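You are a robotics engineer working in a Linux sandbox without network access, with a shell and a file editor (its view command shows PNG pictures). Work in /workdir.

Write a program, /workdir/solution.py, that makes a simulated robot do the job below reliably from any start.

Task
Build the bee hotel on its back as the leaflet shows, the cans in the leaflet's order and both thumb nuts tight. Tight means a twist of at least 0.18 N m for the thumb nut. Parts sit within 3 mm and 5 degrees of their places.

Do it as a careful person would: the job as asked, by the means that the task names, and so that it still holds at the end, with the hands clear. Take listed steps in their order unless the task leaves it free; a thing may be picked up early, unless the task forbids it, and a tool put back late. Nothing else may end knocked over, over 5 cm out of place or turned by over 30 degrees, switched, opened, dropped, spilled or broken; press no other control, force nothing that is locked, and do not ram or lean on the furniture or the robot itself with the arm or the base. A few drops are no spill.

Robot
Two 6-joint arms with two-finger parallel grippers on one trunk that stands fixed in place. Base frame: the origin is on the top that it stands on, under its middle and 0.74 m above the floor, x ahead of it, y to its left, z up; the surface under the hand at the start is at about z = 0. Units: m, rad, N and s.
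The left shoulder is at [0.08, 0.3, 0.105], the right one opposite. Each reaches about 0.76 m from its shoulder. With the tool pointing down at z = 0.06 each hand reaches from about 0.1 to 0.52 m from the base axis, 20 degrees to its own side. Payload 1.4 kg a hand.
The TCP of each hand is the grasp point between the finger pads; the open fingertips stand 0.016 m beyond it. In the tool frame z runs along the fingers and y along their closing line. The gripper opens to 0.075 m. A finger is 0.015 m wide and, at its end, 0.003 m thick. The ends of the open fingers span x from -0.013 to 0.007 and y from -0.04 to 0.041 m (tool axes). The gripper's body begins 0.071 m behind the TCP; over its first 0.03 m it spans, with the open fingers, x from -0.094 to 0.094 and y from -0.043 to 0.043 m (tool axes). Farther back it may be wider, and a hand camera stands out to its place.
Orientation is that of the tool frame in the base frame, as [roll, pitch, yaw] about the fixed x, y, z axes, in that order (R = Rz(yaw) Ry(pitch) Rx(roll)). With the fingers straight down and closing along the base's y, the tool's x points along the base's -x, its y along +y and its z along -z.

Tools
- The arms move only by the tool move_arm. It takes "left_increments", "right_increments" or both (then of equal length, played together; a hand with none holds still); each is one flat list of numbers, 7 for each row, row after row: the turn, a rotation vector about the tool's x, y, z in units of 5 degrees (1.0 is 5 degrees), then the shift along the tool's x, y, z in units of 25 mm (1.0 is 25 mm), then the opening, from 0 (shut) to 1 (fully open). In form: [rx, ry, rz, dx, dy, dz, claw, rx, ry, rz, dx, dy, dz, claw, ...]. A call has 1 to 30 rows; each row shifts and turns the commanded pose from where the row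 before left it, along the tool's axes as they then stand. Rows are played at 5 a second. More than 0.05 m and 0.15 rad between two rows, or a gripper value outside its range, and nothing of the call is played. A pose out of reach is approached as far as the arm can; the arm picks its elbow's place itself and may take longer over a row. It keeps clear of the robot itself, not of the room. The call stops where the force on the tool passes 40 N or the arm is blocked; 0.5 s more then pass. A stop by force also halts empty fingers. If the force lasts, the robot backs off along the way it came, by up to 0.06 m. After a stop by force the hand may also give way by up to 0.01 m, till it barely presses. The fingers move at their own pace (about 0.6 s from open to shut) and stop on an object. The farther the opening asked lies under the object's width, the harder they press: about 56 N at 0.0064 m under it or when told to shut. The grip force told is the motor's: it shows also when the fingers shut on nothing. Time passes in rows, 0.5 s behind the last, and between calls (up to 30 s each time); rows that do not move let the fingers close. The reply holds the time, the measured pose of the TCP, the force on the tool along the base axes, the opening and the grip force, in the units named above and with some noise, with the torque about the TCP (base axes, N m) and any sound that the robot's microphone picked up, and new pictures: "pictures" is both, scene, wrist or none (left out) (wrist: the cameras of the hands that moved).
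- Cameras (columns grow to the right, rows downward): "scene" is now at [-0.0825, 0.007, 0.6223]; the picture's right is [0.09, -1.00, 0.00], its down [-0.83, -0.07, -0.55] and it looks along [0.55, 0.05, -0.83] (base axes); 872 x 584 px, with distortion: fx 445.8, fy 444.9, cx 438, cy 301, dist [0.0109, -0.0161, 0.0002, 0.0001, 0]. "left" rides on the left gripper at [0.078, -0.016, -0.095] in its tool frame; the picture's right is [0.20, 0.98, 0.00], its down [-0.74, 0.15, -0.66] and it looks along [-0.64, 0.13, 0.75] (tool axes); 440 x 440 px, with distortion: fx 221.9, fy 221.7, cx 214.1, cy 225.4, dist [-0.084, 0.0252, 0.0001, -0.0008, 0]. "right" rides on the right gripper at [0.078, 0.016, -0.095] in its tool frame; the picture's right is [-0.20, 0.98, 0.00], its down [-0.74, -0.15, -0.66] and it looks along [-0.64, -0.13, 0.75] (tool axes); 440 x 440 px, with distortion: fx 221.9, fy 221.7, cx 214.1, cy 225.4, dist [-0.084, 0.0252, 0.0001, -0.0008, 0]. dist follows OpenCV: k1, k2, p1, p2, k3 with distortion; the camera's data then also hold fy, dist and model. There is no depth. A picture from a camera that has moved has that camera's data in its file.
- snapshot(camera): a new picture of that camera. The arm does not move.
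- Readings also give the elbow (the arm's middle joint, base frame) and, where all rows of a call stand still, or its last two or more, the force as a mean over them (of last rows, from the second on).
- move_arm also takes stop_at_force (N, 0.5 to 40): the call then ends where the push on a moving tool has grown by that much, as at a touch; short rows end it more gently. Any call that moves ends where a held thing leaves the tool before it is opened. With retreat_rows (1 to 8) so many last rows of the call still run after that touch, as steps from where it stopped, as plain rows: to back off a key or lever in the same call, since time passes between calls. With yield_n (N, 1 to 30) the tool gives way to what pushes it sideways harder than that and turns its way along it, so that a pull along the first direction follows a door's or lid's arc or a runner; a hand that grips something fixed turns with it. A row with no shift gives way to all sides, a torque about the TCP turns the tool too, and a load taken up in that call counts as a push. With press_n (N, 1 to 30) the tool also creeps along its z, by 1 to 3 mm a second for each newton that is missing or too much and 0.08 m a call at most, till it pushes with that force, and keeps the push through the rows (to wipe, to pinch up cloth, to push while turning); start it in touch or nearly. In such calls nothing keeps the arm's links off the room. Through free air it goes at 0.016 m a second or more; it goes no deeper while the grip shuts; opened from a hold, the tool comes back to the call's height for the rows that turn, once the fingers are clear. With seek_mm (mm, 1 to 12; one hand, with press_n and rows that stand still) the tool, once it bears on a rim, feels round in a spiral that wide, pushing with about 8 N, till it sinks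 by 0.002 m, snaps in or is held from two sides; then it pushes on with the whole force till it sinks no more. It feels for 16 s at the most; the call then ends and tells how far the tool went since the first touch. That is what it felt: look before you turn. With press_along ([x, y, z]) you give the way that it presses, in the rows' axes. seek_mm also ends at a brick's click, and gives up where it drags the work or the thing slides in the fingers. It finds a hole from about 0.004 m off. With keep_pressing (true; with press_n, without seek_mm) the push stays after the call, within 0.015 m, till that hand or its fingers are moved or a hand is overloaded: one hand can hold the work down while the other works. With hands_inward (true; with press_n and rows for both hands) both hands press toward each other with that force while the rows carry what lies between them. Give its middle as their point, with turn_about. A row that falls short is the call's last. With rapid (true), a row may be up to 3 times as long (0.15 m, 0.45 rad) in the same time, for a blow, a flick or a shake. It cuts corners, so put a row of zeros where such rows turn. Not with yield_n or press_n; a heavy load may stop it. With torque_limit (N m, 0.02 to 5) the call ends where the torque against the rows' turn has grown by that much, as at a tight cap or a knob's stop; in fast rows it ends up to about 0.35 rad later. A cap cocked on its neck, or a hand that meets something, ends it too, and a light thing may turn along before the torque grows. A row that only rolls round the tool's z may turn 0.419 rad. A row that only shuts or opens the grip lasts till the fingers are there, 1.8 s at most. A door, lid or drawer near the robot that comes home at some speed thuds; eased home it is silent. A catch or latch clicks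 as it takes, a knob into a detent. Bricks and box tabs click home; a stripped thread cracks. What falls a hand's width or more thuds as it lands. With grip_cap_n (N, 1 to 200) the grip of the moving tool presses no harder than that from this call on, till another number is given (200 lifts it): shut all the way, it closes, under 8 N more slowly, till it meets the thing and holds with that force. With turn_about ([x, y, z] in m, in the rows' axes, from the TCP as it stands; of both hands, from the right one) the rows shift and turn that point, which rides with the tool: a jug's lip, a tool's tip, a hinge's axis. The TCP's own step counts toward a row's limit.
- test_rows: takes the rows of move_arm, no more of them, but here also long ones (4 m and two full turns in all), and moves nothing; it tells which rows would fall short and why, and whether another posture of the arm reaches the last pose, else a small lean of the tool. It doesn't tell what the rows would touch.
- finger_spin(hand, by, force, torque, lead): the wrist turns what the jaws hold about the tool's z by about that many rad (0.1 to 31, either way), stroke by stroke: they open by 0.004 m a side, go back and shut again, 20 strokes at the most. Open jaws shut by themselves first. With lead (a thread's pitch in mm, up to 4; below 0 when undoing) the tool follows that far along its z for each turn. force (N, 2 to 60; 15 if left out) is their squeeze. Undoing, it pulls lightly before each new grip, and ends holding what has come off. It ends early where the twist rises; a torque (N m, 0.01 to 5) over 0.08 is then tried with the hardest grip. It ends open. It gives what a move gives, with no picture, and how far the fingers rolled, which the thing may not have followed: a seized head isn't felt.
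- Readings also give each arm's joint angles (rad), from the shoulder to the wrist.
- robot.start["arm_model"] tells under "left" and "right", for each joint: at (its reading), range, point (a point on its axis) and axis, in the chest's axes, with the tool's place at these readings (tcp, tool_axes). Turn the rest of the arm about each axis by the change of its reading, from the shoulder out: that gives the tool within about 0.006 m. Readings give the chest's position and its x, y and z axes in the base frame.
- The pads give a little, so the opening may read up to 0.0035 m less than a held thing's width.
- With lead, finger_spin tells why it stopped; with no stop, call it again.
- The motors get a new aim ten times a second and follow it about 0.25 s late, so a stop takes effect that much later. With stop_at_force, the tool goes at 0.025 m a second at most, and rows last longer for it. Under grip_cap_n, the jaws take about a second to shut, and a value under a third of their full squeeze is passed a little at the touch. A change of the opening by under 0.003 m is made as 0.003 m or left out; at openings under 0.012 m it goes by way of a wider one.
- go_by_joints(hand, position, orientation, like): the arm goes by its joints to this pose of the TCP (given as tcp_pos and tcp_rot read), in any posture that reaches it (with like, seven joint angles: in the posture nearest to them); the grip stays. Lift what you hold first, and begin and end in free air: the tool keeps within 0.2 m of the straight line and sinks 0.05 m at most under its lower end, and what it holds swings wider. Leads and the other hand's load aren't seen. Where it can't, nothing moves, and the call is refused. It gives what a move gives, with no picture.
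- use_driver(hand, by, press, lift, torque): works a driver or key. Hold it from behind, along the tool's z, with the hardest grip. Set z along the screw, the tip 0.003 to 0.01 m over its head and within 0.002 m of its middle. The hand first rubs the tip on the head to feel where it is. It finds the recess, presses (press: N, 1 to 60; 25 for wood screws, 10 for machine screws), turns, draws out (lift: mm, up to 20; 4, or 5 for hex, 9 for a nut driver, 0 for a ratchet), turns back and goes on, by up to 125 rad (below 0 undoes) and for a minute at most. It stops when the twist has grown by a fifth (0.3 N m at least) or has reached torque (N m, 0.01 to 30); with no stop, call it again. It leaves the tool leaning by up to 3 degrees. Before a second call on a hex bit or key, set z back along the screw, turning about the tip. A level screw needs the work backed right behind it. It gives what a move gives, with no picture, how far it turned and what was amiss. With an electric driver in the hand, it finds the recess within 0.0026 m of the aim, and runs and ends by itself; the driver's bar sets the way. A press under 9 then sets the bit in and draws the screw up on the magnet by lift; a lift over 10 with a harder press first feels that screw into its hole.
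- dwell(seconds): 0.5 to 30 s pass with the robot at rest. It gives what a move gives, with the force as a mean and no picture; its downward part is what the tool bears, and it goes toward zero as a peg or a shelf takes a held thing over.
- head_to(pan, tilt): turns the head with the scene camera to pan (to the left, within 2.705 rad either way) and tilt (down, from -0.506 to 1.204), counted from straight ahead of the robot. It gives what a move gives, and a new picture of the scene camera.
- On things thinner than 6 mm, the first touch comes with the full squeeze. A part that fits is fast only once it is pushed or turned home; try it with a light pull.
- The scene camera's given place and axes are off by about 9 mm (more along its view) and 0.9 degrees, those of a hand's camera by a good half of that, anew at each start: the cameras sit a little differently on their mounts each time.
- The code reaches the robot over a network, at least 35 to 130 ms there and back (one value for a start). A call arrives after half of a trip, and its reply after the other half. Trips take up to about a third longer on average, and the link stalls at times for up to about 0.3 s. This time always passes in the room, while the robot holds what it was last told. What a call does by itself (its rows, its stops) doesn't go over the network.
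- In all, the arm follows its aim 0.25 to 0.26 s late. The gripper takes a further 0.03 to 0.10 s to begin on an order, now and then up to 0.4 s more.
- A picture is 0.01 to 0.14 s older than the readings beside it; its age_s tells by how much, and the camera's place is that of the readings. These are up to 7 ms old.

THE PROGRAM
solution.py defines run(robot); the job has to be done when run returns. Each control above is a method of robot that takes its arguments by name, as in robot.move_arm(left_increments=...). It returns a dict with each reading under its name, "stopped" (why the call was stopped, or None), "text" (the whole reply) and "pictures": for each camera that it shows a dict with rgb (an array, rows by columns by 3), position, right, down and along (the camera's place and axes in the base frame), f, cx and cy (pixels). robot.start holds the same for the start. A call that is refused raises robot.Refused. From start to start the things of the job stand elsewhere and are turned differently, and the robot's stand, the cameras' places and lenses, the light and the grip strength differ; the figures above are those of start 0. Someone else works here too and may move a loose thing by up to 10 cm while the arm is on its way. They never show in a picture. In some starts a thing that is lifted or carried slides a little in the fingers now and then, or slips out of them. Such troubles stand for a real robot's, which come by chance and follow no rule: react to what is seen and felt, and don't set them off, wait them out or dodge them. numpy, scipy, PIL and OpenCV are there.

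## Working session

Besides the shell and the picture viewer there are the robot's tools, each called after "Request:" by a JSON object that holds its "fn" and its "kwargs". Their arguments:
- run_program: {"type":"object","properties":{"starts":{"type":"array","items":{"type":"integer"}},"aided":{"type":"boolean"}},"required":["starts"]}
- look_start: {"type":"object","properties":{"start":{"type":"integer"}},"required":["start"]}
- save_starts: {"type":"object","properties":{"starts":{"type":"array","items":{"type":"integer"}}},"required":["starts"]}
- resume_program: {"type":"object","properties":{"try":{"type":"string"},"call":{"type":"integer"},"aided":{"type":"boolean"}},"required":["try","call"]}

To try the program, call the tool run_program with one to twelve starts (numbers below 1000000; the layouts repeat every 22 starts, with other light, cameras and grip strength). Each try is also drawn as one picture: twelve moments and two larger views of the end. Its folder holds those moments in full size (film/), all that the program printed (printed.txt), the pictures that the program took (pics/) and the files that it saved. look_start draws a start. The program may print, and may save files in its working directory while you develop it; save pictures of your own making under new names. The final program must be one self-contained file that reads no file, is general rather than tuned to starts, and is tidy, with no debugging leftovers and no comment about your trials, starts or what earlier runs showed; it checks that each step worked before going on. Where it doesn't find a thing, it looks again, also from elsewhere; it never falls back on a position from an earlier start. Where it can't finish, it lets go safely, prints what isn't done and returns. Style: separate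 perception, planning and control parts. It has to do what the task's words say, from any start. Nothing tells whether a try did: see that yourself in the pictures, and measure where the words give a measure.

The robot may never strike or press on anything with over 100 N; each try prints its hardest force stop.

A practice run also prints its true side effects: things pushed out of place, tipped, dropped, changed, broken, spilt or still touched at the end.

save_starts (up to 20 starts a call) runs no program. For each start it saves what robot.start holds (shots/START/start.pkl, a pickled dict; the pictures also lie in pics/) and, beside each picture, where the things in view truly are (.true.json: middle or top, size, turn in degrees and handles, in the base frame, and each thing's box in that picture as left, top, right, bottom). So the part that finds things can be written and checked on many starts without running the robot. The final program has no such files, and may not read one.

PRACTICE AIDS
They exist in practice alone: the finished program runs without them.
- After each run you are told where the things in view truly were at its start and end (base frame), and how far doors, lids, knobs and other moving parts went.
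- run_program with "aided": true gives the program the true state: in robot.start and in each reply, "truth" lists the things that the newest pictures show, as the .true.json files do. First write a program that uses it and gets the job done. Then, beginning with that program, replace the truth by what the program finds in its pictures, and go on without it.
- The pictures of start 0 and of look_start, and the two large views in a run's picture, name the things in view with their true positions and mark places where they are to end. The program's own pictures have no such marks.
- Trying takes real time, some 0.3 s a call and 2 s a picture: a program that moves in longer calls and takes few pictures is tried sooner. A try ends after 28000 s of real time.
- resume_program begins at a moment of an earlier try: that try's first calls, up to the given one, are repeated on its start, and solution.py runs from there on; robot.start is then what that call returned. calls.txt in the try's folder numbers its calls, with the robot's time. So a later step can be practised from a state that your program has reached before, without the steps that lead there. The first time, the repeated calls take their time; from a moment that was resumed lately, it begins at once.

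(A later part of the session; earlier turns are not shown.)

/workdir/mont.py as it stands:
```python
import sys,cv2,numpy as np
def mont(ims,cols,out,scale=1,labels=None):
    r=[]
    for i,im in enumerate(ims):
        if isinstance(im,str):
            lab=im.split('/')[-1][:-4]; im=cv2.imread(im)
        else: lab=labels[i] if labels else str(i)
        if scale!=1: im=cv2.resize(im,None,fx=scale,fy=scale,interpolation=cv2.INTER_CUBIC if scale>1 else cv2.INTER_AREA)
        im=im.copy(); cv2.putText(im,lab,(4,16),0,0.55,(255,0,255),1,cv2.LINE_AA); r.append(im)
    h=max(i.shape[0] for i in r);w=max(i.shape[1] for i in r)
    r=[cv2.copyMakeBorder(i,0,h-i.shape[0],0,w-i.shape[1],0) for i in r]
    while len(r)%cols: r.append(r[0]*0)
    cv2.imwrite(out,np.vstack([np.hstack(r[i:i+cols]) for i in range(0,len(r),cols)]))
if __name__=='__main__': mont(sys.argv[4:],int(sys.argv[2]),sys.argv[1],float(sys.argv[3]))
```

Request:
{"fn": "run_program", "kwargs": {"starts": [36,43,44,27,28,40,41,42]}}

```text
start 36: the program ran to its end; ended at 1129 s after 870 calls; force stops 0; side effects: none; picture: runs/045_start36/film.png
truly, at the start (base frame, m): bee hotel frame middle [0.38, 0.404, 0.039], turned -95.0 degrees; divider board middle [0.385, 0.627, 0.031], turned -95.0 degrees; divider board middle [0.437, 0.622, 0.031], turned -95.0 degrees; cane block middle [0.171, 0.603, 0.031], turned -66.0 degrees; bamboo cane middle [0.265, 0.218, 0.042], turned -69.0 degrees; bamboo cane middle [0.305, 0.233, 0.042], turned -69.0 degrees; bamboo cane middle [0.281, 0.177, 0.042], turned -69.0 degrees; bamboo cane middle [0.32, 0.192, 0.042], turned -69.0 degrees; bamboo cane middle [0.297, 0.136, 0.042], turned -69.0 degrees; bamboo cane middle [0.336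, 0.151, 0.042], turned -69.0 degrees; bamboo cane middle [0.312, 0.095, 0.042], turned -69.0 degrees; bamboo cane middle [0.351, 0.11, 0.042], turned -69.0 degrees; nesting can middle [0.41, 0.818, 0.036], turned 25.0 degrees; nesting can middle [0.286, 0.614, 0.036], turned -105.0 degrees; drilled log middle [0.174, 0.132, 0.027], turned 59.0 degrees; drilled cork middle [0.101, 0.061, 0.023], turned -53.0 degrees
truly, at the end (base frame, m): bee hotel frame middle [0.381, 0.404, 0.039], turned -95.0 degrees; divider board middle [0.326, 0.408, 0.033], turned -95.0 degrees; divider board middle [0.392, 0.402, 0.033], turned -95.0 degrees; cane block middle [0.359, 0.405, 0.041], turned -95.0 degrees; bamboo cane middle [0.374, 0.425, 0.068], turned -20.0 degrees; bamboo cane middle [0.339, 0.344, 0.068], turned -50.0 degrees; bamboo cane middle [0.344, 0.385, 0.068], turned -35.0 degrees; bamboo cane middle [0.378, 0.467, 0.068], turned -20.0 degrees; bamboo cane middle [0.347, 0.427, 0.068], turned -20.0 degrees; bamboo cane middle [0.37, 0.383, 0.068], turned -35.0 degrees; bamboo cane middle [0.352, 0.47, 0.068], turned -7.0 degrees; bamboo cane middle [0.366, 0.341, 0.068], turned -20.0 degrees; nesting can middle [0.3, 0.467, 0.046], turned 4.0 degrees; nesting can middle [0.295, 0.411, 0.046], turned -25.0 degrees; nesting can middle [0.289, 0.356, 0.046], turned -50.0 degrees; drilled log middle [0.427, 0.399, 0.053], turned 129.0 degrees
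The bee hotel is built, and both thumb nuts are tight.
calls 870 clock 1128.8 real 1372 cpu 58

start 43: the program ran to its end; ended at 2032 s after 1401 calls; force stops 0; side effects: none; picture: runs/045_start43/film.png
truly, at the start (base frame, m): bee hotel frame middle [0.378, -0.104, 0.039], turned -95.0 degrees; divider board middle [0.442, 0.124, 0.031], turned -90.0 degrees; divider board middle [0.494, 0.124, 0.031], turned -90.0 degrees; cane block middle [0.353, 0.139, 0.031], turned -97.0 degrees; bamboo cane middle [0.286, -0.326, 0.042], turned -78.0 degrees; bamboo cane middle [0.327, -0.317, 0.042], turned -78.0 degrees; bamboo cane middle [0.295, -0.369, 0.042], turned -78.0 degrees; bamboo cane middle [0.337, -0.36, 0.042], turned -78.0 degrees; bamboo cane middle [0.305, -0.412, 0.042], turned -78.0 degrees; bamboo cane middle [0.346, -0.403, 0.042], turned -78.0 degrees; bamboo cane middle [0.314, -0.455, 0.042], turned -78.0 degrees; bamboo cane middle [0.355, -0.446, 0.042], turned -78.0 degrees; nesting can middle [0.202, 0.1, 0.036], turned -164.0 degrees; nesting can middle [0.264, 0.259, 0.036], turned -7.0 degrees; nesting can middle [0.453, 0.332, 0.036], turned -65.0 degrees; drilled log middle [0.138, -0.476, 0.027], turned -133.0 degrees
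truly, at the end (base frame, m): bee hotel frame middle [0.379, -0.104, 0.039], turned -95.0 degrees; divider board middle [0.324, -0.1, 0.033], turned -95.0 degrees; cane block middle [0.358, -0.102, 0.041], turned -95.0 degrees; bamboo cane middle [0.368, -0.124, 0.068], turned -50.0 degrees; bamboo cane middle [0.376, -0.041, 0.068], turned -35.0 degrees; bamboo cane middle [0.341, -0.122, 0.068], turned -50.0 degrees; bamboo cane middle [0.365, -0.166, 0.068], turned -35.0 degrees; bamboo cane middle [0.346, -0.08, 0.068], turned -20.0 degrees; bamboo cane middle [0.35, -0.038, 0.068], turned -35.0 degrees; bamboo cane middle [0.373, -0.083, 0.068], turned -20.0 degrees; bamboo cane middle [0.339, -0.165, 0.068], turned -20.0 degrees; nesting can middle [0.296, -0.041, 0.046], turned -3.0 degrees; nesting can middle [0.292, -0.096, 0.046], turned -41.0 degrees; nesting can middle [0.288, -0.151, 0.046], turned -86.0 degrees; drilled log middle [0.424, -0.109, 0.053], turned -63.0 degrees; drilled cork middle [0.417, -0.054, 0.049], turned 47.0 degrees
Trying again: the fingers do not get down beside the thumb nut.
Trying again: the thumb nut has moved.
Trying again: a thumb nut is not to be found.
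Trying again: the thumb nut has moved.
Trying again: a thumb nut is not to be found.
Trying again: the thumb nut has moved.
Trying again: a thumb nut is not to be found.
The bee hotel is built, and both thumb nuts are tight.
calls 1401 clock 2032.0 real 2113 cpu 215

start 44: the program ran to its end; ended at 1322 s after 919 calls; force stops 0; side effects: none; picture: runs/045_start44/film.png
truly, at the start (base frame, m): bee hotel frame middle [0.332, 0.076, 0.039], turned -87.0 degrees; divider board middle [0.389, 0.34, 0.031], turned -90.0 degrees; divider board middle [0.441, 0.341, 0.031], turned -90.0 degrees; cane block middle [0.31, 0.295, 0.031], turned -90.0 degrees; bamboo cane middle [0.191, -0.091, 0.042], turned -89.0 degrees; bamboo cane middle [0.233, -0.09, 0.042], turned -89.0 degrees; bamboo cane middle [0.192, -0.135, 0.042], turned -89.0 degrees; bamboo cane middle [0.234, -0.134, 0.042], turned -89.0 degrees; bamboo cane middle [0.193, -0.179, 0.042], turned -89.0 degrees; bamboo cane middle [0.235, -0.178, 0.042], turned -89.0 degrees; bamboo cane middle [0.194, -0.223, 0.042], turned -89.0 degrees; bamboo cane middle [0.236, -0.222, 0.042], turned -89.0 degrees; nesting can middle [0.069, 0.152, 0.036], turned -130.0 degrees; nesting can middle [0.213, 0.244, 0.036], turned -119.0 degrees; nesting can middle [0.14, 0.389, 0.036], turned -132.0 degrees; drilled log middle [0.19, -0.369, 0.027], turned -117.0 degrees
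truly, at the end (base frame, m): bee hotel frame middle [0.332, 0.076, 0.039], turned -88.0 degrees; divider board middle [0.277, 0.074, 0.033], turned 92.0 degrees; divider board middle [0.343, 0.077, 0.033], turned 92.0 degrees; cane block middle [0.31, 0.075, 0.041], turned -87.0 degrees; bamboo cane middle [0.322, 0.097, 0.068], turned -42.0 degrees; bamboo cane middle [0.32, 0.138, 0.068], turned -58.0 degrees; bamboo cane middle [0.294, 0.137, 0.068], turned -42.0 degrees; bamboo cane middle [0.297, 0.053, 0.068], turned -73.0 degrees; bamboo cane middle [0.3, 0.012, 0.068], turned -132.0 degrees; bamboo cane middle [0.324, 0.055, 0.068], turned -87.0 degrees; bamboo cane middle [0.326, 0.013, 0.068], turned -27.0 degrees; bamboo cane middle [0.295, 0.095, 0.068], turned -42.0 degrees; nesting can middle [0.242, 0.127, 0.046], turned 143.0 degrees; nesting can middle [0.245, 0.073, 0.046], turned 168.0 degrees; nesting can middle [0.248, 0.016, 0.046], turned 95.0 degrees; drilled log middle [0.378, 0.078, 0.053], turned -144.0 degrees
Trying again: the blue can has moved.
The bee hotel is built, and both thumb nuts are tight.
calls 919 clock 1322.1 real 1513 cpu 62

start 27: the program ran to its end; ended at 740 s after 500 calls; force stops 0; side effects: none; picture: runs/045_start27/film.png
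truly, at the start (base frame, m): bee hotel frame middle [0.374, 0.122, 0.039], turned -90.0 degrees; divider board middle [0.418, 0.4, 0.031], turned -91.0 degrees; divider board middle [0.47, 0.399, 0.031], turned -91.0 degrees; cane block middle [0.35, 0.359, 0.031], turned -88.0 degrees; bamboo cane middle [0.265, -0.047, 0.042], turned -80.0 degrees; bamboo cane middle [0.306, -0.04, 0.042], turned -80.0 degrees; bamboo cane middle [0.273, -0.09, 0.042], turned -80.0 degrees; bamboo cane middle [0.314, -0.083, 0.042], turned -80.0 degrees; bamboo cane middle [0.28, -0.134, 0.042], turned -80.0 degrees; bamboo cane middle [0.322, -0.126, 0.042], turned -80.0 degrees; bamboo cane middle [0.288, -0.177, 0.042], turned -80.0 degrees; bamboo cane middle [0.329, -0.17, 0.042], turned -80.0 degrees; nesting can middle [0.163, 0.083, 0.036], turned 88.0 degrees; nesting can middle [0.19, 0.476, 0.036], turned -58.0 degrees; nesting can middle [0.216, 0.293, 0.036], turned 125.0 degrees; drilled log middle [0.279, -0.301, 0.027], turned -87.0 degrees
truly, at the end (base frame, m): bee hotel frame middle [0.374, 0.122, 0.039], turned -90.0 degrees; divider board middle [0.32, 0.122, 0.033], turned 90.0 degrees; divider board middle [0.131, -0.078, 0.004], turned -149.0 degrees; cane block middle [0.35, 0.359, 0.031], turned -88.0 degrees; bamboo cane middle [0.265, -0.048, 0.042], turned -80.0 degrees; bamboo cane middle [0.306, -0.04, 0.042], turned -80.0 degrees; bamboo cane middle [0.273, -0.09, 0.042], turned -80.0 degrees; bamboo cane middle [0.314, -0.083, 0.042], turned -80.0 degrees; bamboo cane middle [0.28, -0.134, 0.042], turned -80.0 degrees; bamboo cane middle [0.322, -0.126, 0.042], turned -80.0 degrees; bamboo cane middle [0.288, -0.177, 0.042], turned -80.0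 degrees; bamboo cane middle [0.329, -0.17, 0.042], turned -80.0 degrees; nesting can middle [0.163, 0.083, 0.036], turned 88.0 degrees; nesting can middle [0.19, 0.476, 0.036], turned -58.0 degrees; nesting can middle [0.216, 0.293, 0.036], turned 125.0 degrees; drilled log middle [0.279, -0.301, 0.027], turned -87.0 degrees
Trying again: the fingers do not get down beside the divider.
Trying again: the stand has moved.
Trying again: the fingers do not get down beside the divider.
Trying again: the divider does not go in.
Trying again: the divider has slipped out.
Trying again: the divider on its end has moved.
Trying again: the right hand has no free way there.
Trying again: the right hand has no free way there.
Trying again: the right hand has no free way there.
Trying again: the divider on its end has moved.
Trying again: the divider on its end has moved.
Trying again: the divider on its end has moved.
Stopping: the work does not get on.
Not done: 1 x divider to place, 1 x block to place, 8 x cane to place, 1 x blue can to place, 1 x yellow can to place, 1 x red can to place, 2 x cork to place, 1 x log to place, 1 x roof to place, 2 x thumb nut to place, 2 x thumb nut to tighten.
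calls 500 clock 739.9 real 705 cpu 110

start 28: the program ran to its end; ended at 1151 s after 819 calls; force stops 0; side effects: none; picture: runs/045_start28/film.png
truly, at the start (base frame, m): bee hotel frame middle [0.298, 0.262, 0.039], turned -90.0 degrees; divider board middle [0.427, 0.468, 0.031], turned -93.0 degrees; divider board middle [0.479, 0.466, 0.031], turned -93.0 degrees; cane block middle [0.326, 0.489, 0.031], turned -95.0 degrees; bamboo cane middle [0.312, 0.027, 0.042], turned -88.0 degrees; bamboo cane middle [0.354, 0.029, 0.042], turned -88.0 degrees; bamboo cane middle [0.314, -0.017, 0.042], turned -88.0 degrees; bamboo cane middle [0.356, -0.015, 0.042], turned -88.0 degrees; bamboo cane middle [0.316, -0.061, 0.042], turned -88.0 degrees; bamboo cane middle [0.358, -0.059, 0.042], turned -88.0 degrees; bamboo cane middle [0.318, -0.105, 0.042], turned -88.0 degrees; bamboo cane middle [0.36, -0.103, 0.042], turned -88.0 degrees; nesting can middle [0.099, 0.096, 0.036], turned -177.0 degrees; nesting can middle [0.195, 0.607, 0.036], turned -20.0 degrees; nesting can middle [0.183, 0.423, 0.036], turned -116.0 degrees; drilled log middle [0.231, -0.06, 0.027], turned -122.0 degrees
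truly, at the end (base frame, m): bee hotel frame middle [0.295, 0.263, 0.039], turned -90.0 degrees; divider board middle [0.306, 0.263, 0.033], turned 90.0 degrees; divider board middle [0.241, 0.263, 0.033], turned -90.0 degrees; cane block middle [0.273, 0.263, 0.041], turned 90.0 degrees; bamboo cane middle [0.258, 0.284, 0.068], turned -45.0 degrees; bamboo cane middle [0.258, 0.201, 0.068], turned -45.0 degrees; bamboo cane middle [0.258, 0.326, 0.068], turned -30.0 degrees; bamboo cane middle [0.258, 0.243, 0.068], turned -60.0 degrees; bamboo cane middle [0.286, 0.326, 0.068], turned -30.0 degrees; bamboo cane middle [0.286, 0.2, 0.068], turned -60.0 degrees; bamboo cane middle [0.285, 0.284, 0.068], turned -30.0 degrees; bamboo cane middle [0.286, 0.242, 0.068], turned -45.0 degrees; nesting can middle [0.209, 0.319, 0.046], turned -72.0 degrees; nesting can middle [0.209, 0.264, 0.046], turned -140.0 degrees; nesting can middle [0.209, 0.208, 0.046], turned 64.0 degrees; drilled log middle [0.342, 0.263, 0.053], turned -77.0 degrees
The bee hotel is built, and both thumb nuts are tight.
calls 819 clock 1151.1 real 1356 cpu 49

start 40: the program ran to its end; ended at 1158 s after 914 calls; force stops 0; side effects: none; picture: runs/045_start40/film.png
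truly, at the start (base frame, m): bee hotel frame middle [0.357, -0.186, 0.039], turned -87.0 degrees; divider board middle [0.368, 0.075, 0.031], turned -96.0 degrees; divider board middle [0.419, 0.069, 0.031], turned -96.0 degrees; cane block middle [0.283, 0.037, 0.031], turned -96.0 degrees; bamboo cane middle [0.239, -0.357, 0.042], turned -86.0 degrees; bamboo cane middle [0.281, -0.354, 0.042], turned -86.0 degrees; bamboo cane middle [0.242, -0.401, 0.042], turned -86.0 degrees; bamboo cane middle [0.283, -0.398, 0.042], turned -86.0 degrees; bamboo cane middle [0.244, -0.445, 0.042], turned -86.0 degrees; bamboo cane middle [0.286, -0.442, 0.042], turned -86.0 degrees; bamboo cane middle [0.247, -0.489, 0.042], turned -86.0 degrees; bamboo cane middle [0.289, -0.486, 0.042], turned -86.0 degrees; nesting can middle [0.176, 0.077, 0.036], turned 40.0 degrees; nesting can middle [0.194, 0.183, 0.036], turned -167.0 degrees; nesting can middle [0.143, -0.086, 0.036], turned -6.0 degrees; drilled log middle [0.44, -0.616, 0.027], turned 63.0 degrees
truly, at the end (base frame, m): bee hotel frame middle [0.355, -0.185, 0.039], turned -89.0 degrees; divider board middle [0.3, -0.186, 0.033], turned -89.0 degrees; cane block middle [0.333, -0.186, 0.041], turned -89.0 degrees; bamboo cane middle [0.348, -0.249, 0.068], turned -59.0 degrees; bamboo cane middle [0.345, -0.165, 0.068], turned -44.0 degrees; bamboo cane middle [0.345, -0.123, 0.068], turned -29.0 degrees; bamboo cane middle [0.318, -0.165, 0.068], turned -44.0 degrees; bamboo cane middle [0.32, -0.25, 0.068], turned -30.0 degrees; bamboo cane middle [0.346, -0.207, 0.068], turned -44.0 degrees; bamboo cane middle [0.318, -0.124, 0.068], turned -30.0 degrees; bamboo cane middle [0.319, -0.208, 0.068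], turned -30.0 degrees; nesting can middle [0.267, -0.129, 0.046], turned 55.0 degrees; nesting can middle [0.269, -0.186, 0.046], turned 164.0 degrees; nesting can middle [0.269, -0.243, 0.046], turned -5.0 degrees; drilled log middle [0.401, -0.184, 0.053], turned 125.0 degrees; drilled cork middle [0.388, -0.131, 0.049], turned -29.0 degrees
The bee hotel is built, and both thumb nuts are tight.
calls 914 clock 1158.4 real 1411 cpu 55

start 41: the program ran to its end; ended at 1475 s after 1080 calls; force stops 0; side effects: none; picture: runs/045_start41/film.png
truly, at the start (base frame, m): bee hotel frame middle [0.375, 0.095, 0.039], turned -86.0 degrees; divider board middle [0.443, 0.356, 0.031], turned -90.0 degrees; divider board middle [0.495, 0.356, 0.031], turned -90.0 degrees; cane block middle [0.372, 0.399, 0.031], turned 95.0 degrees; bamboo cane middle [0.252, -0.088, 0.042], turned -85.0 degrees; bamboo cane middle [0.294, -0.084, 0.042], turned -85.0 degrees; bamboo cane middle [0.256, -0.132, 0.042], turned -85.0 degrees; bamboo cane middle [0.298, -0.128, 0.042], turned -85.0 degrees; bamboo cane middle [0.26, -0.175, 0.042], turned -85.0 degrees; bamboo cane middle [0.302, -0.172, 0.042], turned -85.0 degrees; bamboo cane middle [0.264, -0.219, 0.042], turned -85.0 degrees; bamboo cane middle [0.306, -0.215, 0.042], turned -85.0 degrees; nesting can middle [0.302, 0.574, 0.036], turned 138.0 degrees; nesting can middle [0.148, 0.402, 0.036], turned 168.0 degrees; nesting can middle [0.189, 0.178, 0.036], turned -130.0 degrees; drilled log middle [0.23, -0.388, 0.027], turned 51.0 degrees
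truly, at the end (base frame, m): bee hotel frame middle [0.375, 0.095, 0.039], turned -86.0 degrees; divider board middle [0.32, 0.092, 0.033], turned -86.0 degrees; divider board middle [0.386, 0.096, 0.033], turned 94.0 degrees; cane block middle [0.353, 0.094, 0.041], turned -86.0 degrees; bamboo cane middle [0.338, 0.114, 0.068], turned -11.0 degrees; bamboo cane middle [0.364, 0.116, 0.068], turned -26.0 degrees; bamboo cane middle [0.335, 0.156, 0.068], turned -41.0 degrees; bamboo cane middle [0.362, 0.157, 0.068], turned -56.0 degrees; bamboo cane middle [0.341, 0.072, 0.068], turned -88.0 degrees; bamboo cane middle [0.344, 0.029, 0.068], turned -86.0 degrees; bamboo cane middle [0.371, 0.032, 0.068], turned -55.0 degrees; bamboo cane middle [0.368, 0.074, 0.068], turned -55.0 degrees; nesting can middle [0.284, 0.144, 0.046], turned 82.0 degrees; nesting can middle [0.288, 0.089, 0.046], turned -113.0 degrees; nesting can middle [0.292, 0.034, 0.046], turned -111.0 degrees; drilled log middle [0.421, 0.099, 0.053], turned -156.0 degrees
The bee hotel is built, and both thumb nuts are tight.
calls 1080 clock 1475.0 real 1639 cpu 96

start 42: the program ran to its end; ended at 1194 s after 864 calls; force stops 0; side effects: none; picture: runs/045_start42/film.png
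truly, at the start (base frame, m): bee hotel frame middle [0.254, 0.148, 0.039], turned -83.0 degrees; divider board middle [0.437, 0.351, 0.031], turned -100.0 degrees; divider board middle [0.488, 0.342, 0.031], turned -100.0 degrees; cane block middle [0.353, 0.383, 0.031], turned 87.0 degrees; bamboo cane middle [0.323, -0.07, 0.042], turned -85.0 degrees; bamboo cane middle [0.365, -0.066, 0.042], turned -85.0 degrees; bamboo cane middle [0.327, -0.114, 0.042], turned -85.0 degrees; bamboo cane middle [0.369, -0.11, 0.042], turned -85.0 degrees; bamboo cane middle [0.331, -0.158, 0.042], turned -85.0 degrees; bamboo cane middle [0.373, -0.154, 0.042], turned -85.0 degrees; bamboo cane middle [0.334, -0.201, 0.042], turned -85.0 degrees; bamboo cane middle [0.376, -0.198, 0.042], turned -85.0 degrees; nesting can middle [0.444, 0.175, 0.036], turned 147.0 degrees; nesting can middle [0.231, 0.45, 0.036], turned 107.0 degrees; nesting can middle [0.336, 0.577, 0.036], turned -164.0 degrees; drilled log middle [0.352, -0.322, 0.027], turned -159.0 degrees
truly, at the end (base frame, m): bee hotel frame middle [0.255, 0.149, 0.039], turned -84.0 degrees; divider board middle [0.266, 0.15, 0.033], turned 96.0 degrees; divider board middle [0.201, 0.144, 0.033], turned 96.0 degrees; cane block middle [0.234, 0.147, 0.041], turned -84.0 degrees; bamboo cane middle [0.245, 0.17, 0.068], turned -69.0 degrees; bamboo cane middle [0.214, 0.208, 0.068], turned -39.0 degrees; bamboo cane middle [0.241, 0.211, 0.068], turned -54.0 degrees; bamboo cane middle [0.223, 0.124, 0.068], turned -54.0 degrees; bamboo cane middle [0.227, 0.082, 0.068], turned -69.0 degrees; bamboo cane middle [0.254, 0.086, 0.068], turned -39.0 degrees; bamboo cane middle [0.219, 0.167, 0.068], turned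 -40.0 degrees; bamboo cane middle [0.25, 0.127, 0.068], turned -39.0 degrees; nesting can middle [0.164, 0.196, 0.046], turned 168.0 degrees; nesting can middle [0.17, 0.14, 0.046], turned 8.0 degrees; nesting can middle [0.174, 0.085, 0.046], turned 22.0 degrees; drilled log middle [0.302, 0.153, 0.053], turned -138.0 degrees
Trying again: the rack has moved.
The bee hotel is built, and both thumb nuts are tight.
calls 864 clock 1193.8 real 1381 cpu 52
```

```bash
cd /workdir; python3 lg.py 045_start27 -s | cut -c1-420; awk '$1>=62 && $1<=100' runs/045_start27/log.txt | cut -c1-190 | grep -v "see scene\|sightings\|route\|head_to" | grep -E "pick|settle|mv |see left (div|stand)|SETB|plan|width" | head -60
```

```text
survey ['blue', 'yellow', 'red'] [] 
30 divider left 0.36 SETBACK the fingers do not get down beside the divider 
39 divider left 3.60 SETBACK the stand has moved 
47 divider left 2.64 SETBACK the fingers do not get down beside the divider 
55 divider left 0.85 B0.6/0.7 B-27.6/-26.9 B-0.9/0.9 B-1.3/0.8 B-0.2/-0.1 B-4.3/-1.6 B-0.8/0.6 SETBACK the divider does not go in D2.6 TT 
150 divider left 20.37 cramped B7.0/10.1 B7.6/10.2 D7.2 T[0.0 0.0 0.1 -2.1 4.9 0.1] 
194 divider left 5.15 STOP('stopped in row 6 (left hand): the held thing left the tool; the comma) SETBACK the divider has slipped out adopt divider on its side (118.0 -78.7 0.0 y87.4 l0.0) merit 0.61 trace 5 side 0.70/0.73 (117.7 -78.2 -0.1 y87.4 l0.3) side 0.70/0.73 (117.7 -78.2 -0.1 y87.4 l0.3) side 0.54/0.54 (300.9 131.1 61.1 y-91.1 l34.2) 
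232 divider on its side right 13.03 relay D1.3 T 
256 divider on its side right 8.98 D0.9 F 
288 divider on its end left 12.72 SETBACK the divider on its end has moved adopt divider on its side (113.6 -62.5 0.0 y103.2 l0.0) merit 0.31 trace 5 side 0.72/0.72 (113.5 -62.6 -0.7 y104.2 l2.5) side 0.72/0.72 (113.5 -62.6 -0.7 y104.2 l2.5) side 0.73/0.64 (110.9 -63.2 -0.6 y-75.2 l6.7) 
321 divider on its side right 11.01 relay D-0.0 T 
350 divider on its side right 8.17 relay D1.4 T 
374 divider on its side right 3.97 D-0.3 T[0.0 0.0 -0.0 0.4 -2.5 0.0] 
403 divider on its end right 12.89 SETBACK the right hand has no free way there 
405 divider on its end right 14.63 relay SETBACK the right hand has no free way there 
406 divider on its end right 18.40 SETBACK the right hand has no free way there 
407 divider on its end left 20.04 adopt divider on its end (170.0 -87.6 0.0 y54.8 l0.0) merit 0.66 SETBACK the divider on its end has moved 
413 divider on its end left 12.42 adopt divider on its end (164.1 -106.2 0.0 y48.9 l0.0) merit 0.07 SETBACK the divider on its end has moved 
417 divider on its end right 15.00 relay SETBACK the divider on its end has moved adopt divider on its side (160.4 -71.8 0.0 y54.8 l0.0) merit 0.69 trace 5 side 0.76/0.74 (159.9 -71.3 -1.2 y-125.4 l0.5) side 0.79/0.71 (160.2 -71.7 -0.7 y54.8 l0.4) side 0.76/0.65 (159.4 -71.1 0.0 y-125.5 l10.7) 
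449 divider on its side left 11.40 relay D0.3 T 
472 divider on its side left 10.88 relay D0.1 T
  62  116.5      mv l d [ 0.    0.35  0.71 -1.05  0.03 -0.12] err [ 0.03 -0.15  0.19 -0.13  0.05  0.13] bias [ 0.   -0.03 -0.    0.04  0.   -0.01] F [-0.5, 0.2, 0.7]
  62  116.5     settle 0.10 -0.06
  63  117.7 width 6.90
  64  118.9      mv l d [ 0.07 -0.97 -5.28  6.08 -0.03  0.02] err [ 0.01  0.27 -0.08  0.21 -0.04  0.02] bias [ 0.   -0.03 -0.    0.04  0.   -0.01] F [-1.0, 0.6, -1.3]
  65  118.9    see left stand 0.61 s0 n46 [0.02 0.00 -0.02 | 0.0 0.4 0.1]
  65  118.9    see left stand 0.62 s0 n46 [-0.02 -0.04 -0.40 | 0.1 0.3 0.2] loose 1
  65  118.9    see left stand 0.62 s0 n46 [-0.02 -0.04 -0.41 | 0.2 0.3 0.2] loose 3
  65  118.9    see left divider 0.47 s8 n49 [-0.00 -0.04 -0.51 | -0.7 -1.4 0.5]
  67  127.7      mv l d [  55.61   -8.48    3.87    7.02   -4.94 -122.31] err [ 0.12  0.35 -0.03  0.12  0.38  0.05] bias [ 0.   -0.03 -0.    0.04  0.   -0.01] F [-0.3, -0.4, -0.4]
  68  127.7    see left divider 0.36 s2 n49 [0.36 -0.15 0.05 | 0.3 -0.1 0.4]
  68  127.7    see left divider 0.42 s1 n49 [1.28 -0.14 -0.06 | 0.2 0.4 -0.5] loose 1
  68  127.7    see left divider 0.72 s4 n53 [-1.20 -0.07 -0.17 | 0.3 -9.5 -3.1] loose 3
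  69  128.8      mv l d [ 0.72  0.85 -0.29 -0.94 -0.46  0.84] err [-0.14 -0.19 -0.16  0.13 -0.07 -0.01] bias [-0.01 -0.05 -0.01  0.05 -0.   -0.01] F [-0.8, 2.0, -1.7]
  69  128.8     settle 0.73 -1.63
  70  128.8    see left divider 0.47 s6 n53 [-0.15 -0.01 -0.03 | 0.1 -0.7 0.1]
  71  129.7      mv l d [-0.37 -0.35  1.39 -1.44 -0.25  0.04] err [-0.09  0.16 -0.21  0.2  -0.01  0.03] bias [-0.02 -0.03 -0.03  0.06 -0.   -0.01] F [2.0, -2.0, -0.1]
  71  129.7     settle 0.95 0.00
  72  130.5      mv l d [-0.15  0.28 -0.26  0.28  0.02  0.03] err [-0.06  0.09 -0.14 -0.06 -0.04 -0.05] bias [-0.02 -0.02 -0.04  0.05 -0.01 -0.01] F [-0.9, 0.6, -1.2]
  72  130.5     settle 1.14 -0.05
  73  131.3      mv l d [-0.06  0.09 -0.14 -0.16  0.02 -0.13] err [-0.05  0.05  0.15 -0.01  0.07 -0.01] bias [-0.02 -0.02 -0.03  0.05 -0.   -0.01] F [-2.1, -0.3, -0.1]
  73  131.3     settle 0.82 0.93
  74  131.3    see left divider 0.40 s3 n53 [0.14 -0.00 0.01 | 0.0 0.5 0.3]
  74  131.3    see left divider 0.49 s3 n52 [1.16 -0.00 -0.04 | 0.0 3.1 0.5] loose 1
  74  131.3    see left divider 0.58 s4 n44 [4.38 0.44 0.24 | -0.1 9.4 -0.1] loose 3
  75  132.3      mv l d [-0.03  0.05  0.18  0.13  0.01 -0.  ] err [-0.01  0.12 -0.04  0.12 -0.01 -0.03] bias [-0.02 -0.01 -0.03  0.06 -0.   -0.01] F [1.1, -1.1, -0.3]
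  75  132.3     settle 0.16 0.15
  76  133.1      mv l d [ 0.02  0.21  1.67 -1.77  0.02  0.06] err [-0.07  0.48  0.58 -0.89  0.11  0.14] bias [-0.02 -0.01 -0.03  0.06 -0.   -0.01] F [0.0, 0.6, 4.8]
  77  133.1    see left divider 0.55 s2 n53 [-0.18 -0.01 0.01 | 0.0 -0.4 -0.1]
  78  134.0      mv l d [-0.06 -0.06 -1.67  1.78 -0.01 -0.02] err [ 0.09 -0.13 -0.07 -0.12 -0.01  0.03] bias [-0.02 -0.01 -0.03  0.06 -0.   -0.01] F [-0.2, 1.0, -1.5]
  80  134.0    see left divider 0.22 s1 n50 [-0.11 -0.20 0.06 | -0.1 0.1 -0.0]
  80  134.0    see left divider 0.52 s4 n50 [-0.42 0.32 0.25 | 0.3 1.0 -1.9] loose 1
  81  135.4      mv l d [-2.63 -2.37  3.7  -2.8  -2.28 -2.68] err [ 0.04  0.44 -0.2   0.22 -0.05 -0.14] bias [-0.02  0.08 -0.04  0.07 -0.01 -0.02] F [0.5, -1.0, 0.4]
  81  135.4     settle 0.70 1.51
  82  136.2      mv l d [ 0.14  0.56 -0.26  0.3  -0.07 -0.14] err [-0.22 -0.03 -0.11  0.05 -0.23 -0.  ] bias [-0.03  0.07 -0.05  0.07 -0.02 -0.02] F [-0.6, 0.5, -0.8]
  82  136.2     settle 0.41 -0.59
  83  137.0      mv l d [ 0.01  0.07  1.65 -1.85 -0.2   0.06] err [ 0.04  0.02  0.47 -0.31 -0.06 -0.04] bias [-0.03  0.07 -0.05  0.07 -0.02 -0.02] F [0.6, -0.1, 3.5]
  84  137.0    see left divider 0.55 s1 n48 [0.14 0.07 0.02 | 0.1 0.1 0.4]
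  85  137.9      mv l d [ 0.09  0.21  1.49 -1.42 -0.05  0.02] err [ 0.2   0.37  0.55 -0.43 -0.06  0.01] bias [-0.03  0.07 -0.05  0.07 -0.02 -0.02] F [1.2, 0.1, 6.9]
  86  138.7      mv l d [ 0.22  0.64  2.54 -2.68 -0.05  0.04] err [-0.01  0.64  0.89 -1.22 -0.55 -0.17] bias [-0.03  0.07 -0.05  0.07 -0.02 -0.02] F [0.8, 1.3, 6.0]
  87  139.5      mv l d [ 0.03  1.02  2.97 -3.67 -0.55 -0.22] err [ 0.32  0.96  0.76 -1.39 -0.28  0.17] bias [-0.03  0.07 -0.05  0.07 -0.02 -0.02] F [0.4, 4.3, 7.1]
  88  140.3      mv l d [ 0.19  1.43  2.73 -3.84 -0.28  0.29] err [ 0.15  1.25  1.86 -2.56 -0.16  0.12] bias [-0.03  0.07 -0.05  0.07 -0.02 -0.02] F [0.3, 1.1, 11.9]
  89  141.8      mv l d [-0.16 -0.86 -7.29  8.09 -0.01 -0.18] err [ 0.12 -0.36  0.12 -0.01 -0.03  0.22] bias [-0.03  0.07 -0.05  0.07 -0.02 -0.02] F [-1.2, -0.8, -1.4]
  91  141.8    see left divider 0.76 s1 n35 [0.32 0.25 -0.08 | 0.3 0.2 0.3]
  92  143.2      mv l d [ 6.05  9.99 -8.42  9.08 10.98  5.84] err [ 0.02  0.05 -0.25  0.25  0.22  0.13] bias [-0.03  0.07 -0.07  0.09 -0.01 -0.01] F [-0.9, 2.0, -1.5]
  92  143.2     settle 1.18 -0.94
  93  144.0      mv l d [-0.08  0.05 -0.25  0.23  0.24  0.17] err [ 0.11 -0.17  0.3  -0.02  0.04 -0.03] bias [-0.02  0.06 -0.04  0.08 -0.   -0.01] F [-0.8, -0.7, -1.7]
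  93  144.0     settle 1.31 0.21
  94  144.8      mv l d [-0.08 -0.28  0.36 -0.07  0.04 -0.08] err [-0.01 -0.22  0.3  -0.06  0.03 -0.01] bias [-0.02  0.04 -0.01  0.07  0.   -0.01] F [0.6, 0.1, -0.8]
  94  144.8     settle 1.28 0.20
  95  144.8    see left divider 0.70 s0 n35 [0.09 -0.01 -0.06 | 0.1 0.0 0.1]
  96  145.7      mv l d [-0.07 -0.15  0.24 -0.21  0.09  0.23] err [-0.09  0.35 -0.32 -0.13  0.06  0.15] bias [-0.03  0.08 -0.04  0.06  0.01  0.  ] F [-2.0, 0.9, -0.5]
  96  145.7     settle 2.10 0.84
  97  146.5      mv l d [-0.05  0.46 -0.38 -0.12  0.07  0.13] err [-0.05  0.02 -0.11  0.08  0.05  0.02] bias [-0.03  0.08 -0.05  0.06  0.01  0.  ] F [-2.4, 2.0, -0.8]
  97  146.5     settle 0.36 -0.33
  98  147.3      mv l d [ 0.02  0.16  1.59 -1.69  0.04  0.04] err [ 0.03  0.25  0.78 -0.38  0.08  0.03] bias [-0.03  0.08 -0.05  0.06  0.01  0.  ] F [-0.1, -1.5, 6.0]
  99  147.3    see left divider 0.70 s0 n35 [0.08 0.01 -0.01 | 0.0 0.1 0.1]
 100  148.2      mv l d [-0.07 -0.13 -1.92  2.08 -0.01 -0.07] err [ 0.01 -0.08  0.26 -0.21  0.04  0.12] bias [-0.03  0.08 -0.05  0.06  0.01  0.  ] F [0.1, 0.4, -1.5]
```

```bash
cd /workdir; awk '$1>=30 && $1<=61' runs/045_start27/log.txt | cut -c1-190 | grep -v "see scene\|sightings\|route\|head_to" | grep -E "pick|settle|mv |see left (div|stand)|SETB|plan|width|adopt" | head -60; R=runs/045_start27/ov; ls $R | grep -E "^0[3-9]" | tr '\n' ' '; python3 mont.py tmp/a.png 3 0.55 $R/036_left.jpg $R/060_left.jpg $R/065_left.jpg $R/068_left.jpg $R/074_left.jpg $R/080_left.jpg
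```

```text
  30   66.4 plan divider left 0.36 direct
  32   71.5      mv l d [11.18 12.15 -5.97 -6.31 -0.61 71.41] err [ 0.04  0.23 -0.36  0.49 -0.17  0.06] bias [0. 0. 0. 0. 0. 0.] F [-1.4, -0.1, -1.0]
  33   71.5    see left stand 0.20 s8 n55 [-0.00 -0.02 0.36 | 5.1 -1.0 -0.0]
  33   71.5    see left stand 0.61 s9 n59 [-0.09 -0.35 -1.66 | 8.0 -11.0 0.3] loose 1
  33   71.5    see left stand 0.61 s1 n59 [0.03 -0.10 -1.65 | 7.9 -10.9 0.3] loose 3
  33   71.5    see left divider 0.19 s0 n44 [0.01 -0.11 -0.16 | -0.2 0.1 0.0]
  33   71.5    see left divider 0.28 s20 n55 [-0.07 0.72 0.01 | 12.6 3.4 1.3] loose 1
  33   71.5    see left divider 0.27 s22 n80 [-2.96 -6.82 -2.92 | -14.0 -2.0 17.7] loose 3
  33   71.5 pick divider left [True, False] (452.0 395.0 8.0 y-0.9 l0.0) pitch 0.00
  34   72.6      mv l d [ 1.91  1.6   1.77 -2.83 -0.18  0.38] err [-0.02  0.15 -0.46  0.41 -0.04 -0.24] bias [-0.    0.01 -0.1   0.07 -0.   -0.02] F [-0.5, -0.8, 1.1]
  34   72.6     settle 0.21 -0.94
  35   72.6    see left stand 0.42 s1 n46 [0.02 -0.02 -0.01 | 0.5 0.2 0.1]
  35   72.6    see left stand 0.75 s0 n63 [0.05 -0.14 -0.43 | -1.1 0.2 0.3] loose 1
  35   72.6    see left divider 0.05 s0 n64 [0.01 -0.18 0.09 | -0.2 -0.1 0.2]
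  35   72.6    see left divider 0.49 s27 n45 [0.13 -0.21 0.27 | 14.6 4.0 1.0] loose 1
  35   72.6    see left divider 0.52 s16 n44 [-4.51 -0.47 0.27 | 14.7 5.3 2.0] loose 3
  35   72.6 pick divider left [True, True] (458.5 397.1 9.5 y-1.1 l5.0) pitch 0.00
  36   74.0      mv l d [-2.58  5.17 -5.16  1.26 -4.18 -2.8 ] err [-0.14  0.49  0.08 -0.09  0.2  -0.12] bias [-0.    0.01 -0.1   0.07 -0.   -0.02] F [-2.5, -0.7, -0.2]
  37   74.8      mv l d [-0.14  0.56  0.94 -0.88  0.43 -0.14] err [-0.04  0.46  0.88 -0.67  0.45  0.06] bias [-0.    0.01 -0.1   0.07 -0.   -0.02] F [1.3, 1.3, 6.3]
  37   74.8     settle 1.33 7.13
  37   74.8 SETBACK the fingers do not get down beside the divider
  38   76.2      mv l d [ 0.1   0.15 -8.26  8.22 -0.01  0.1 ] err [-0.02  0.14  0.01  0.15  0.14  0.03] bias [-0.    0.01 -0.1   0.07 -0.   -0.02] F [-2.5, -1.5, -1.7]
  39   76.2 plan divider left 3.60 direct
  41   84.9      mv l d [   8.49  -20.21   30.79  -12.      4.87 -171.87] err [-0.01  0.24 -0.17  0.19  0.19 -0.25] bias [-0.    0.01 -0.1   0.07 -0.   -0.02] F [1.7, 0.4, 0.5]
  42   84.9    see left stand 0.31 s0 n48 [0.00 -0.01 0.03 | 0.3 -0.1 0.0]
  42   84.9    see left stand 0.33 s1 n41 [-0.02 -0.06 1.02 | -0.6 -0.3 0.6] loose 1
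  42   84.9    see left stand 0.33 s11 n110 [0.17 -0.69 0.51 | 38.1 0.7 1.8] loose 3
  42   84.9    see left divider 0.06 s0 n56 [0.01 0.01 0.01 | 0.0 -0.0 0.0]
  42   84.9    see left divider 0.36 s24 n84 [-0.85 0.97 -0.03 | 13.9 0.3 1.2] loose 1
  42   84.9    see left divider 0.37 s15 n66 [-0.34 5.37 -4.86 | 9.7 1.1 12.9] loose 3
  42   84.9 pick divider left [False, False] (398.6 395.5 8.0 y-1.4 l0.0) pitch 0.00
  45   92.5      mv l d [-54.42 -15.48  -1.73  17.23  -0.3  101.98] err [-0.2   0.25 -0.06 -0.12 -0.39 -0.07] bias [-0.    0.01 -0.1   0.07 -0.   -0.02] F [1.2, 0.7, -0.3]
  46   92.5 SETBACK the stand has moved
  47   92.5 plan divider left 2.64 direct
  48   99.4      mv l d [  53.15   32.28  -22.36   -6.8    -4.79 -103.28] err [-0.    0.17 -0.13  0.45 -0.12 -0.1 ] bias [-0.    0.01 -0.1   0.07 -0.   -0.02] F [0.0, 0.1, -0.2]
  49   99.4    see left stand 0.54 s0 n69 [-0.01 0.00 0.09 | -0.3 -0.2 0.0]
  49   99.4    see left stand 0.57 s1 n70 [0.02 0.07 0.15 | -0.5 0.3 1.1] loose 1
  49   99.4    see left stand 0.57 s1 n70 [0.01 0.10 0.15 | -0.5 0.3 1.2] loose 3
  49   99.4    see left divider 0.40 s50 n95 [2.40 -2.36 -0.33 | 12.9 0.3 14.4]
  49   99.4    see left divider 0.47 s21 n86 [-2.14 -0.86 -1.25 | 12.8 -2.9 9.3] loose 1
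  49   99.4    see left divider 0.64 s11 n82 [4.54 -1.02 0.15 | 13.7 -2.2 5.8] loose 3
  49   99.4 pick divider left [True, True] (466.7 394.4 14.8 y-0.9 l0.9) pitch 0.00
  50  100.6      mv l d [ 2.77  0.75  2.43 -4.71  4.2   2.96] err [-0.12 -0.22  0.17  0.03 -0.06 -0.17] bias [-0.01 -0.01 -0.08  0.07 -0.01 -0.03] F [-1.2, 0.2, 1.0]
  50  100.6     settle 1.39 -0.73
  51  100.6    see left stand 0.32 s0 n49 [-0.00 -0.01 0.02 | 0.0 0.0 0.1]
  51  100.6    see left stand 0.37 s0 n40 [0.02 -0.03 0.49 | 0.1 -0.1 0.2] loose 1
  51  100.6    see left stand 0.47 s6 n84 [-0.05 0.01 0.16 | 28.9 0.2 0.4] loose 3
  51  100.6    see left divider 0.06 s0 n58 [0.11 0.03 0.00 | 0.3 0.2 0.6]
  51  100.6    see left divider 0.09 s0 n51 [-0.11 -0.17 0.06 | 1.0 0.5 0.6] loose 1
  51  100.6    see left divider 0.48 s16 n84 [-3.34 -9.03 -0.22 | -12.8 -4.3 0.3] loose 3
  51  100.6 pick divider left [True, True] (492.4 392.2 16.6 y-0.7 l10.4) pitch 0.00
  52  102.1      mv l d [ -2.05  -6.19  12.57 -14.61  -5.33  -1.57] err [ 0.03  0.35  0.15 -0.16 -0.15 -0.02] bias [-0.01 -0.01 -0.08  0.07 -0.01 -0.03] F [1.1, 0.0, 0.8]
  53  102.8      mv l d [ 0.1   0.59  0.86 -1.31 -0.07  0.  ] err [-0.11  0.5   0.71 -0.73  0.   -0.12] bias [-0.01 -0.01 -0.08  0.07 -0.01 -0.03] F [0.4, 0.5, 5.2]
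  53  102.8     settle 0.61 6.57
  53  102.8 SETBACK the fingers do not get down beside the divider
  54  104.2      mv l d [-0.38 -2.04 -5.2   7.21 -0.03 -0.25] err [-0.12  0.11  0.28  0.12 -0.04 -0.12] bias [-0.01 -0.01 -0.08  0.07 -0.01 -0.03] F [0.4, 0.3, -0.6]
  55  104.2 plan divider left 0.85 direct
  57  113.3      mv l d [ -7.25   1.05   1.32   7.55   5.6  172.18] err [-0.07  0.17  0.32 -0.36  0.09  0.3 ] bias [-0.01 -0.01 -0.08  0.07 -0.01 -0.03] F [2.1, 0.9, 1.2]
  58  113.3    see left stand 0.58 s5 n70 [0.03 -0.03 -0.08 | 5.0 -0.3 0.1]
  58  113.3    see left stand 0.57 s1 n72 [0.03 -0.30 -0.03 | 5.2 -0.4 0.4] loose 1
030_scene.jpg 033_left.jpg 035_left.jpg 039_scene.jpg 042_left.jpg 047_scene.jpg 049_left.jpg 051_left.jpg 055_scene.jpg 058_left.jpg 060_left.jpg 065_left.jpg 068_left.jpg 070_left.jpg 074_left.jpg 077_left.jpg 079_scene.jpg 080_left.jpg 084_left.jpg 090_scene.jpg 091_left.jpg 095_left.jpg 099_left.jpg [ WARN:0@0.008] global loadsave.cpp:275 findDecoder imread_('runs/045_start27/ov/036_left.jpg'): can't open/read file: check file path/integrity
Traceback (most recent call last):
  File "/workdir/mont.py", line 14, in <module>
    if __name__=='__main__': mont(sys.argv[4:],int(sys.argv[2]),sys.argv[1],float(sys.argv[3]))
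                             ~~~~^^^^^^^^^^^^^^^^^^^^^^^^^^^^^^^^^^^^^^^^^^^^^^^^^^^^^^^^^^^^^^
  File "/workdir/mont.py", line 8, in mont
    if scale!=1: im=cv2.resize(im,None,fx=scale,fy=scale,interpolation=cv2.INTER_CUBIC if scale>1 else cv2.INTER_AREA)
                    ~~~~~~~~~~^^^^^^^^^^^^^^^^^^^^^^^^^^^^^^^^^^^^^^^^^^^^^^^^^^^^^^^^^^^^^^^^^^^^^^^^^^^^^^^^^^^^^^^^
cv2.error: OpenCV(4.12.0) /io/opencv/modules/imgproc/src/resize.cpp:4208: error: (-215:Assertion failed) !ssize.empty() in function 'resize'
```

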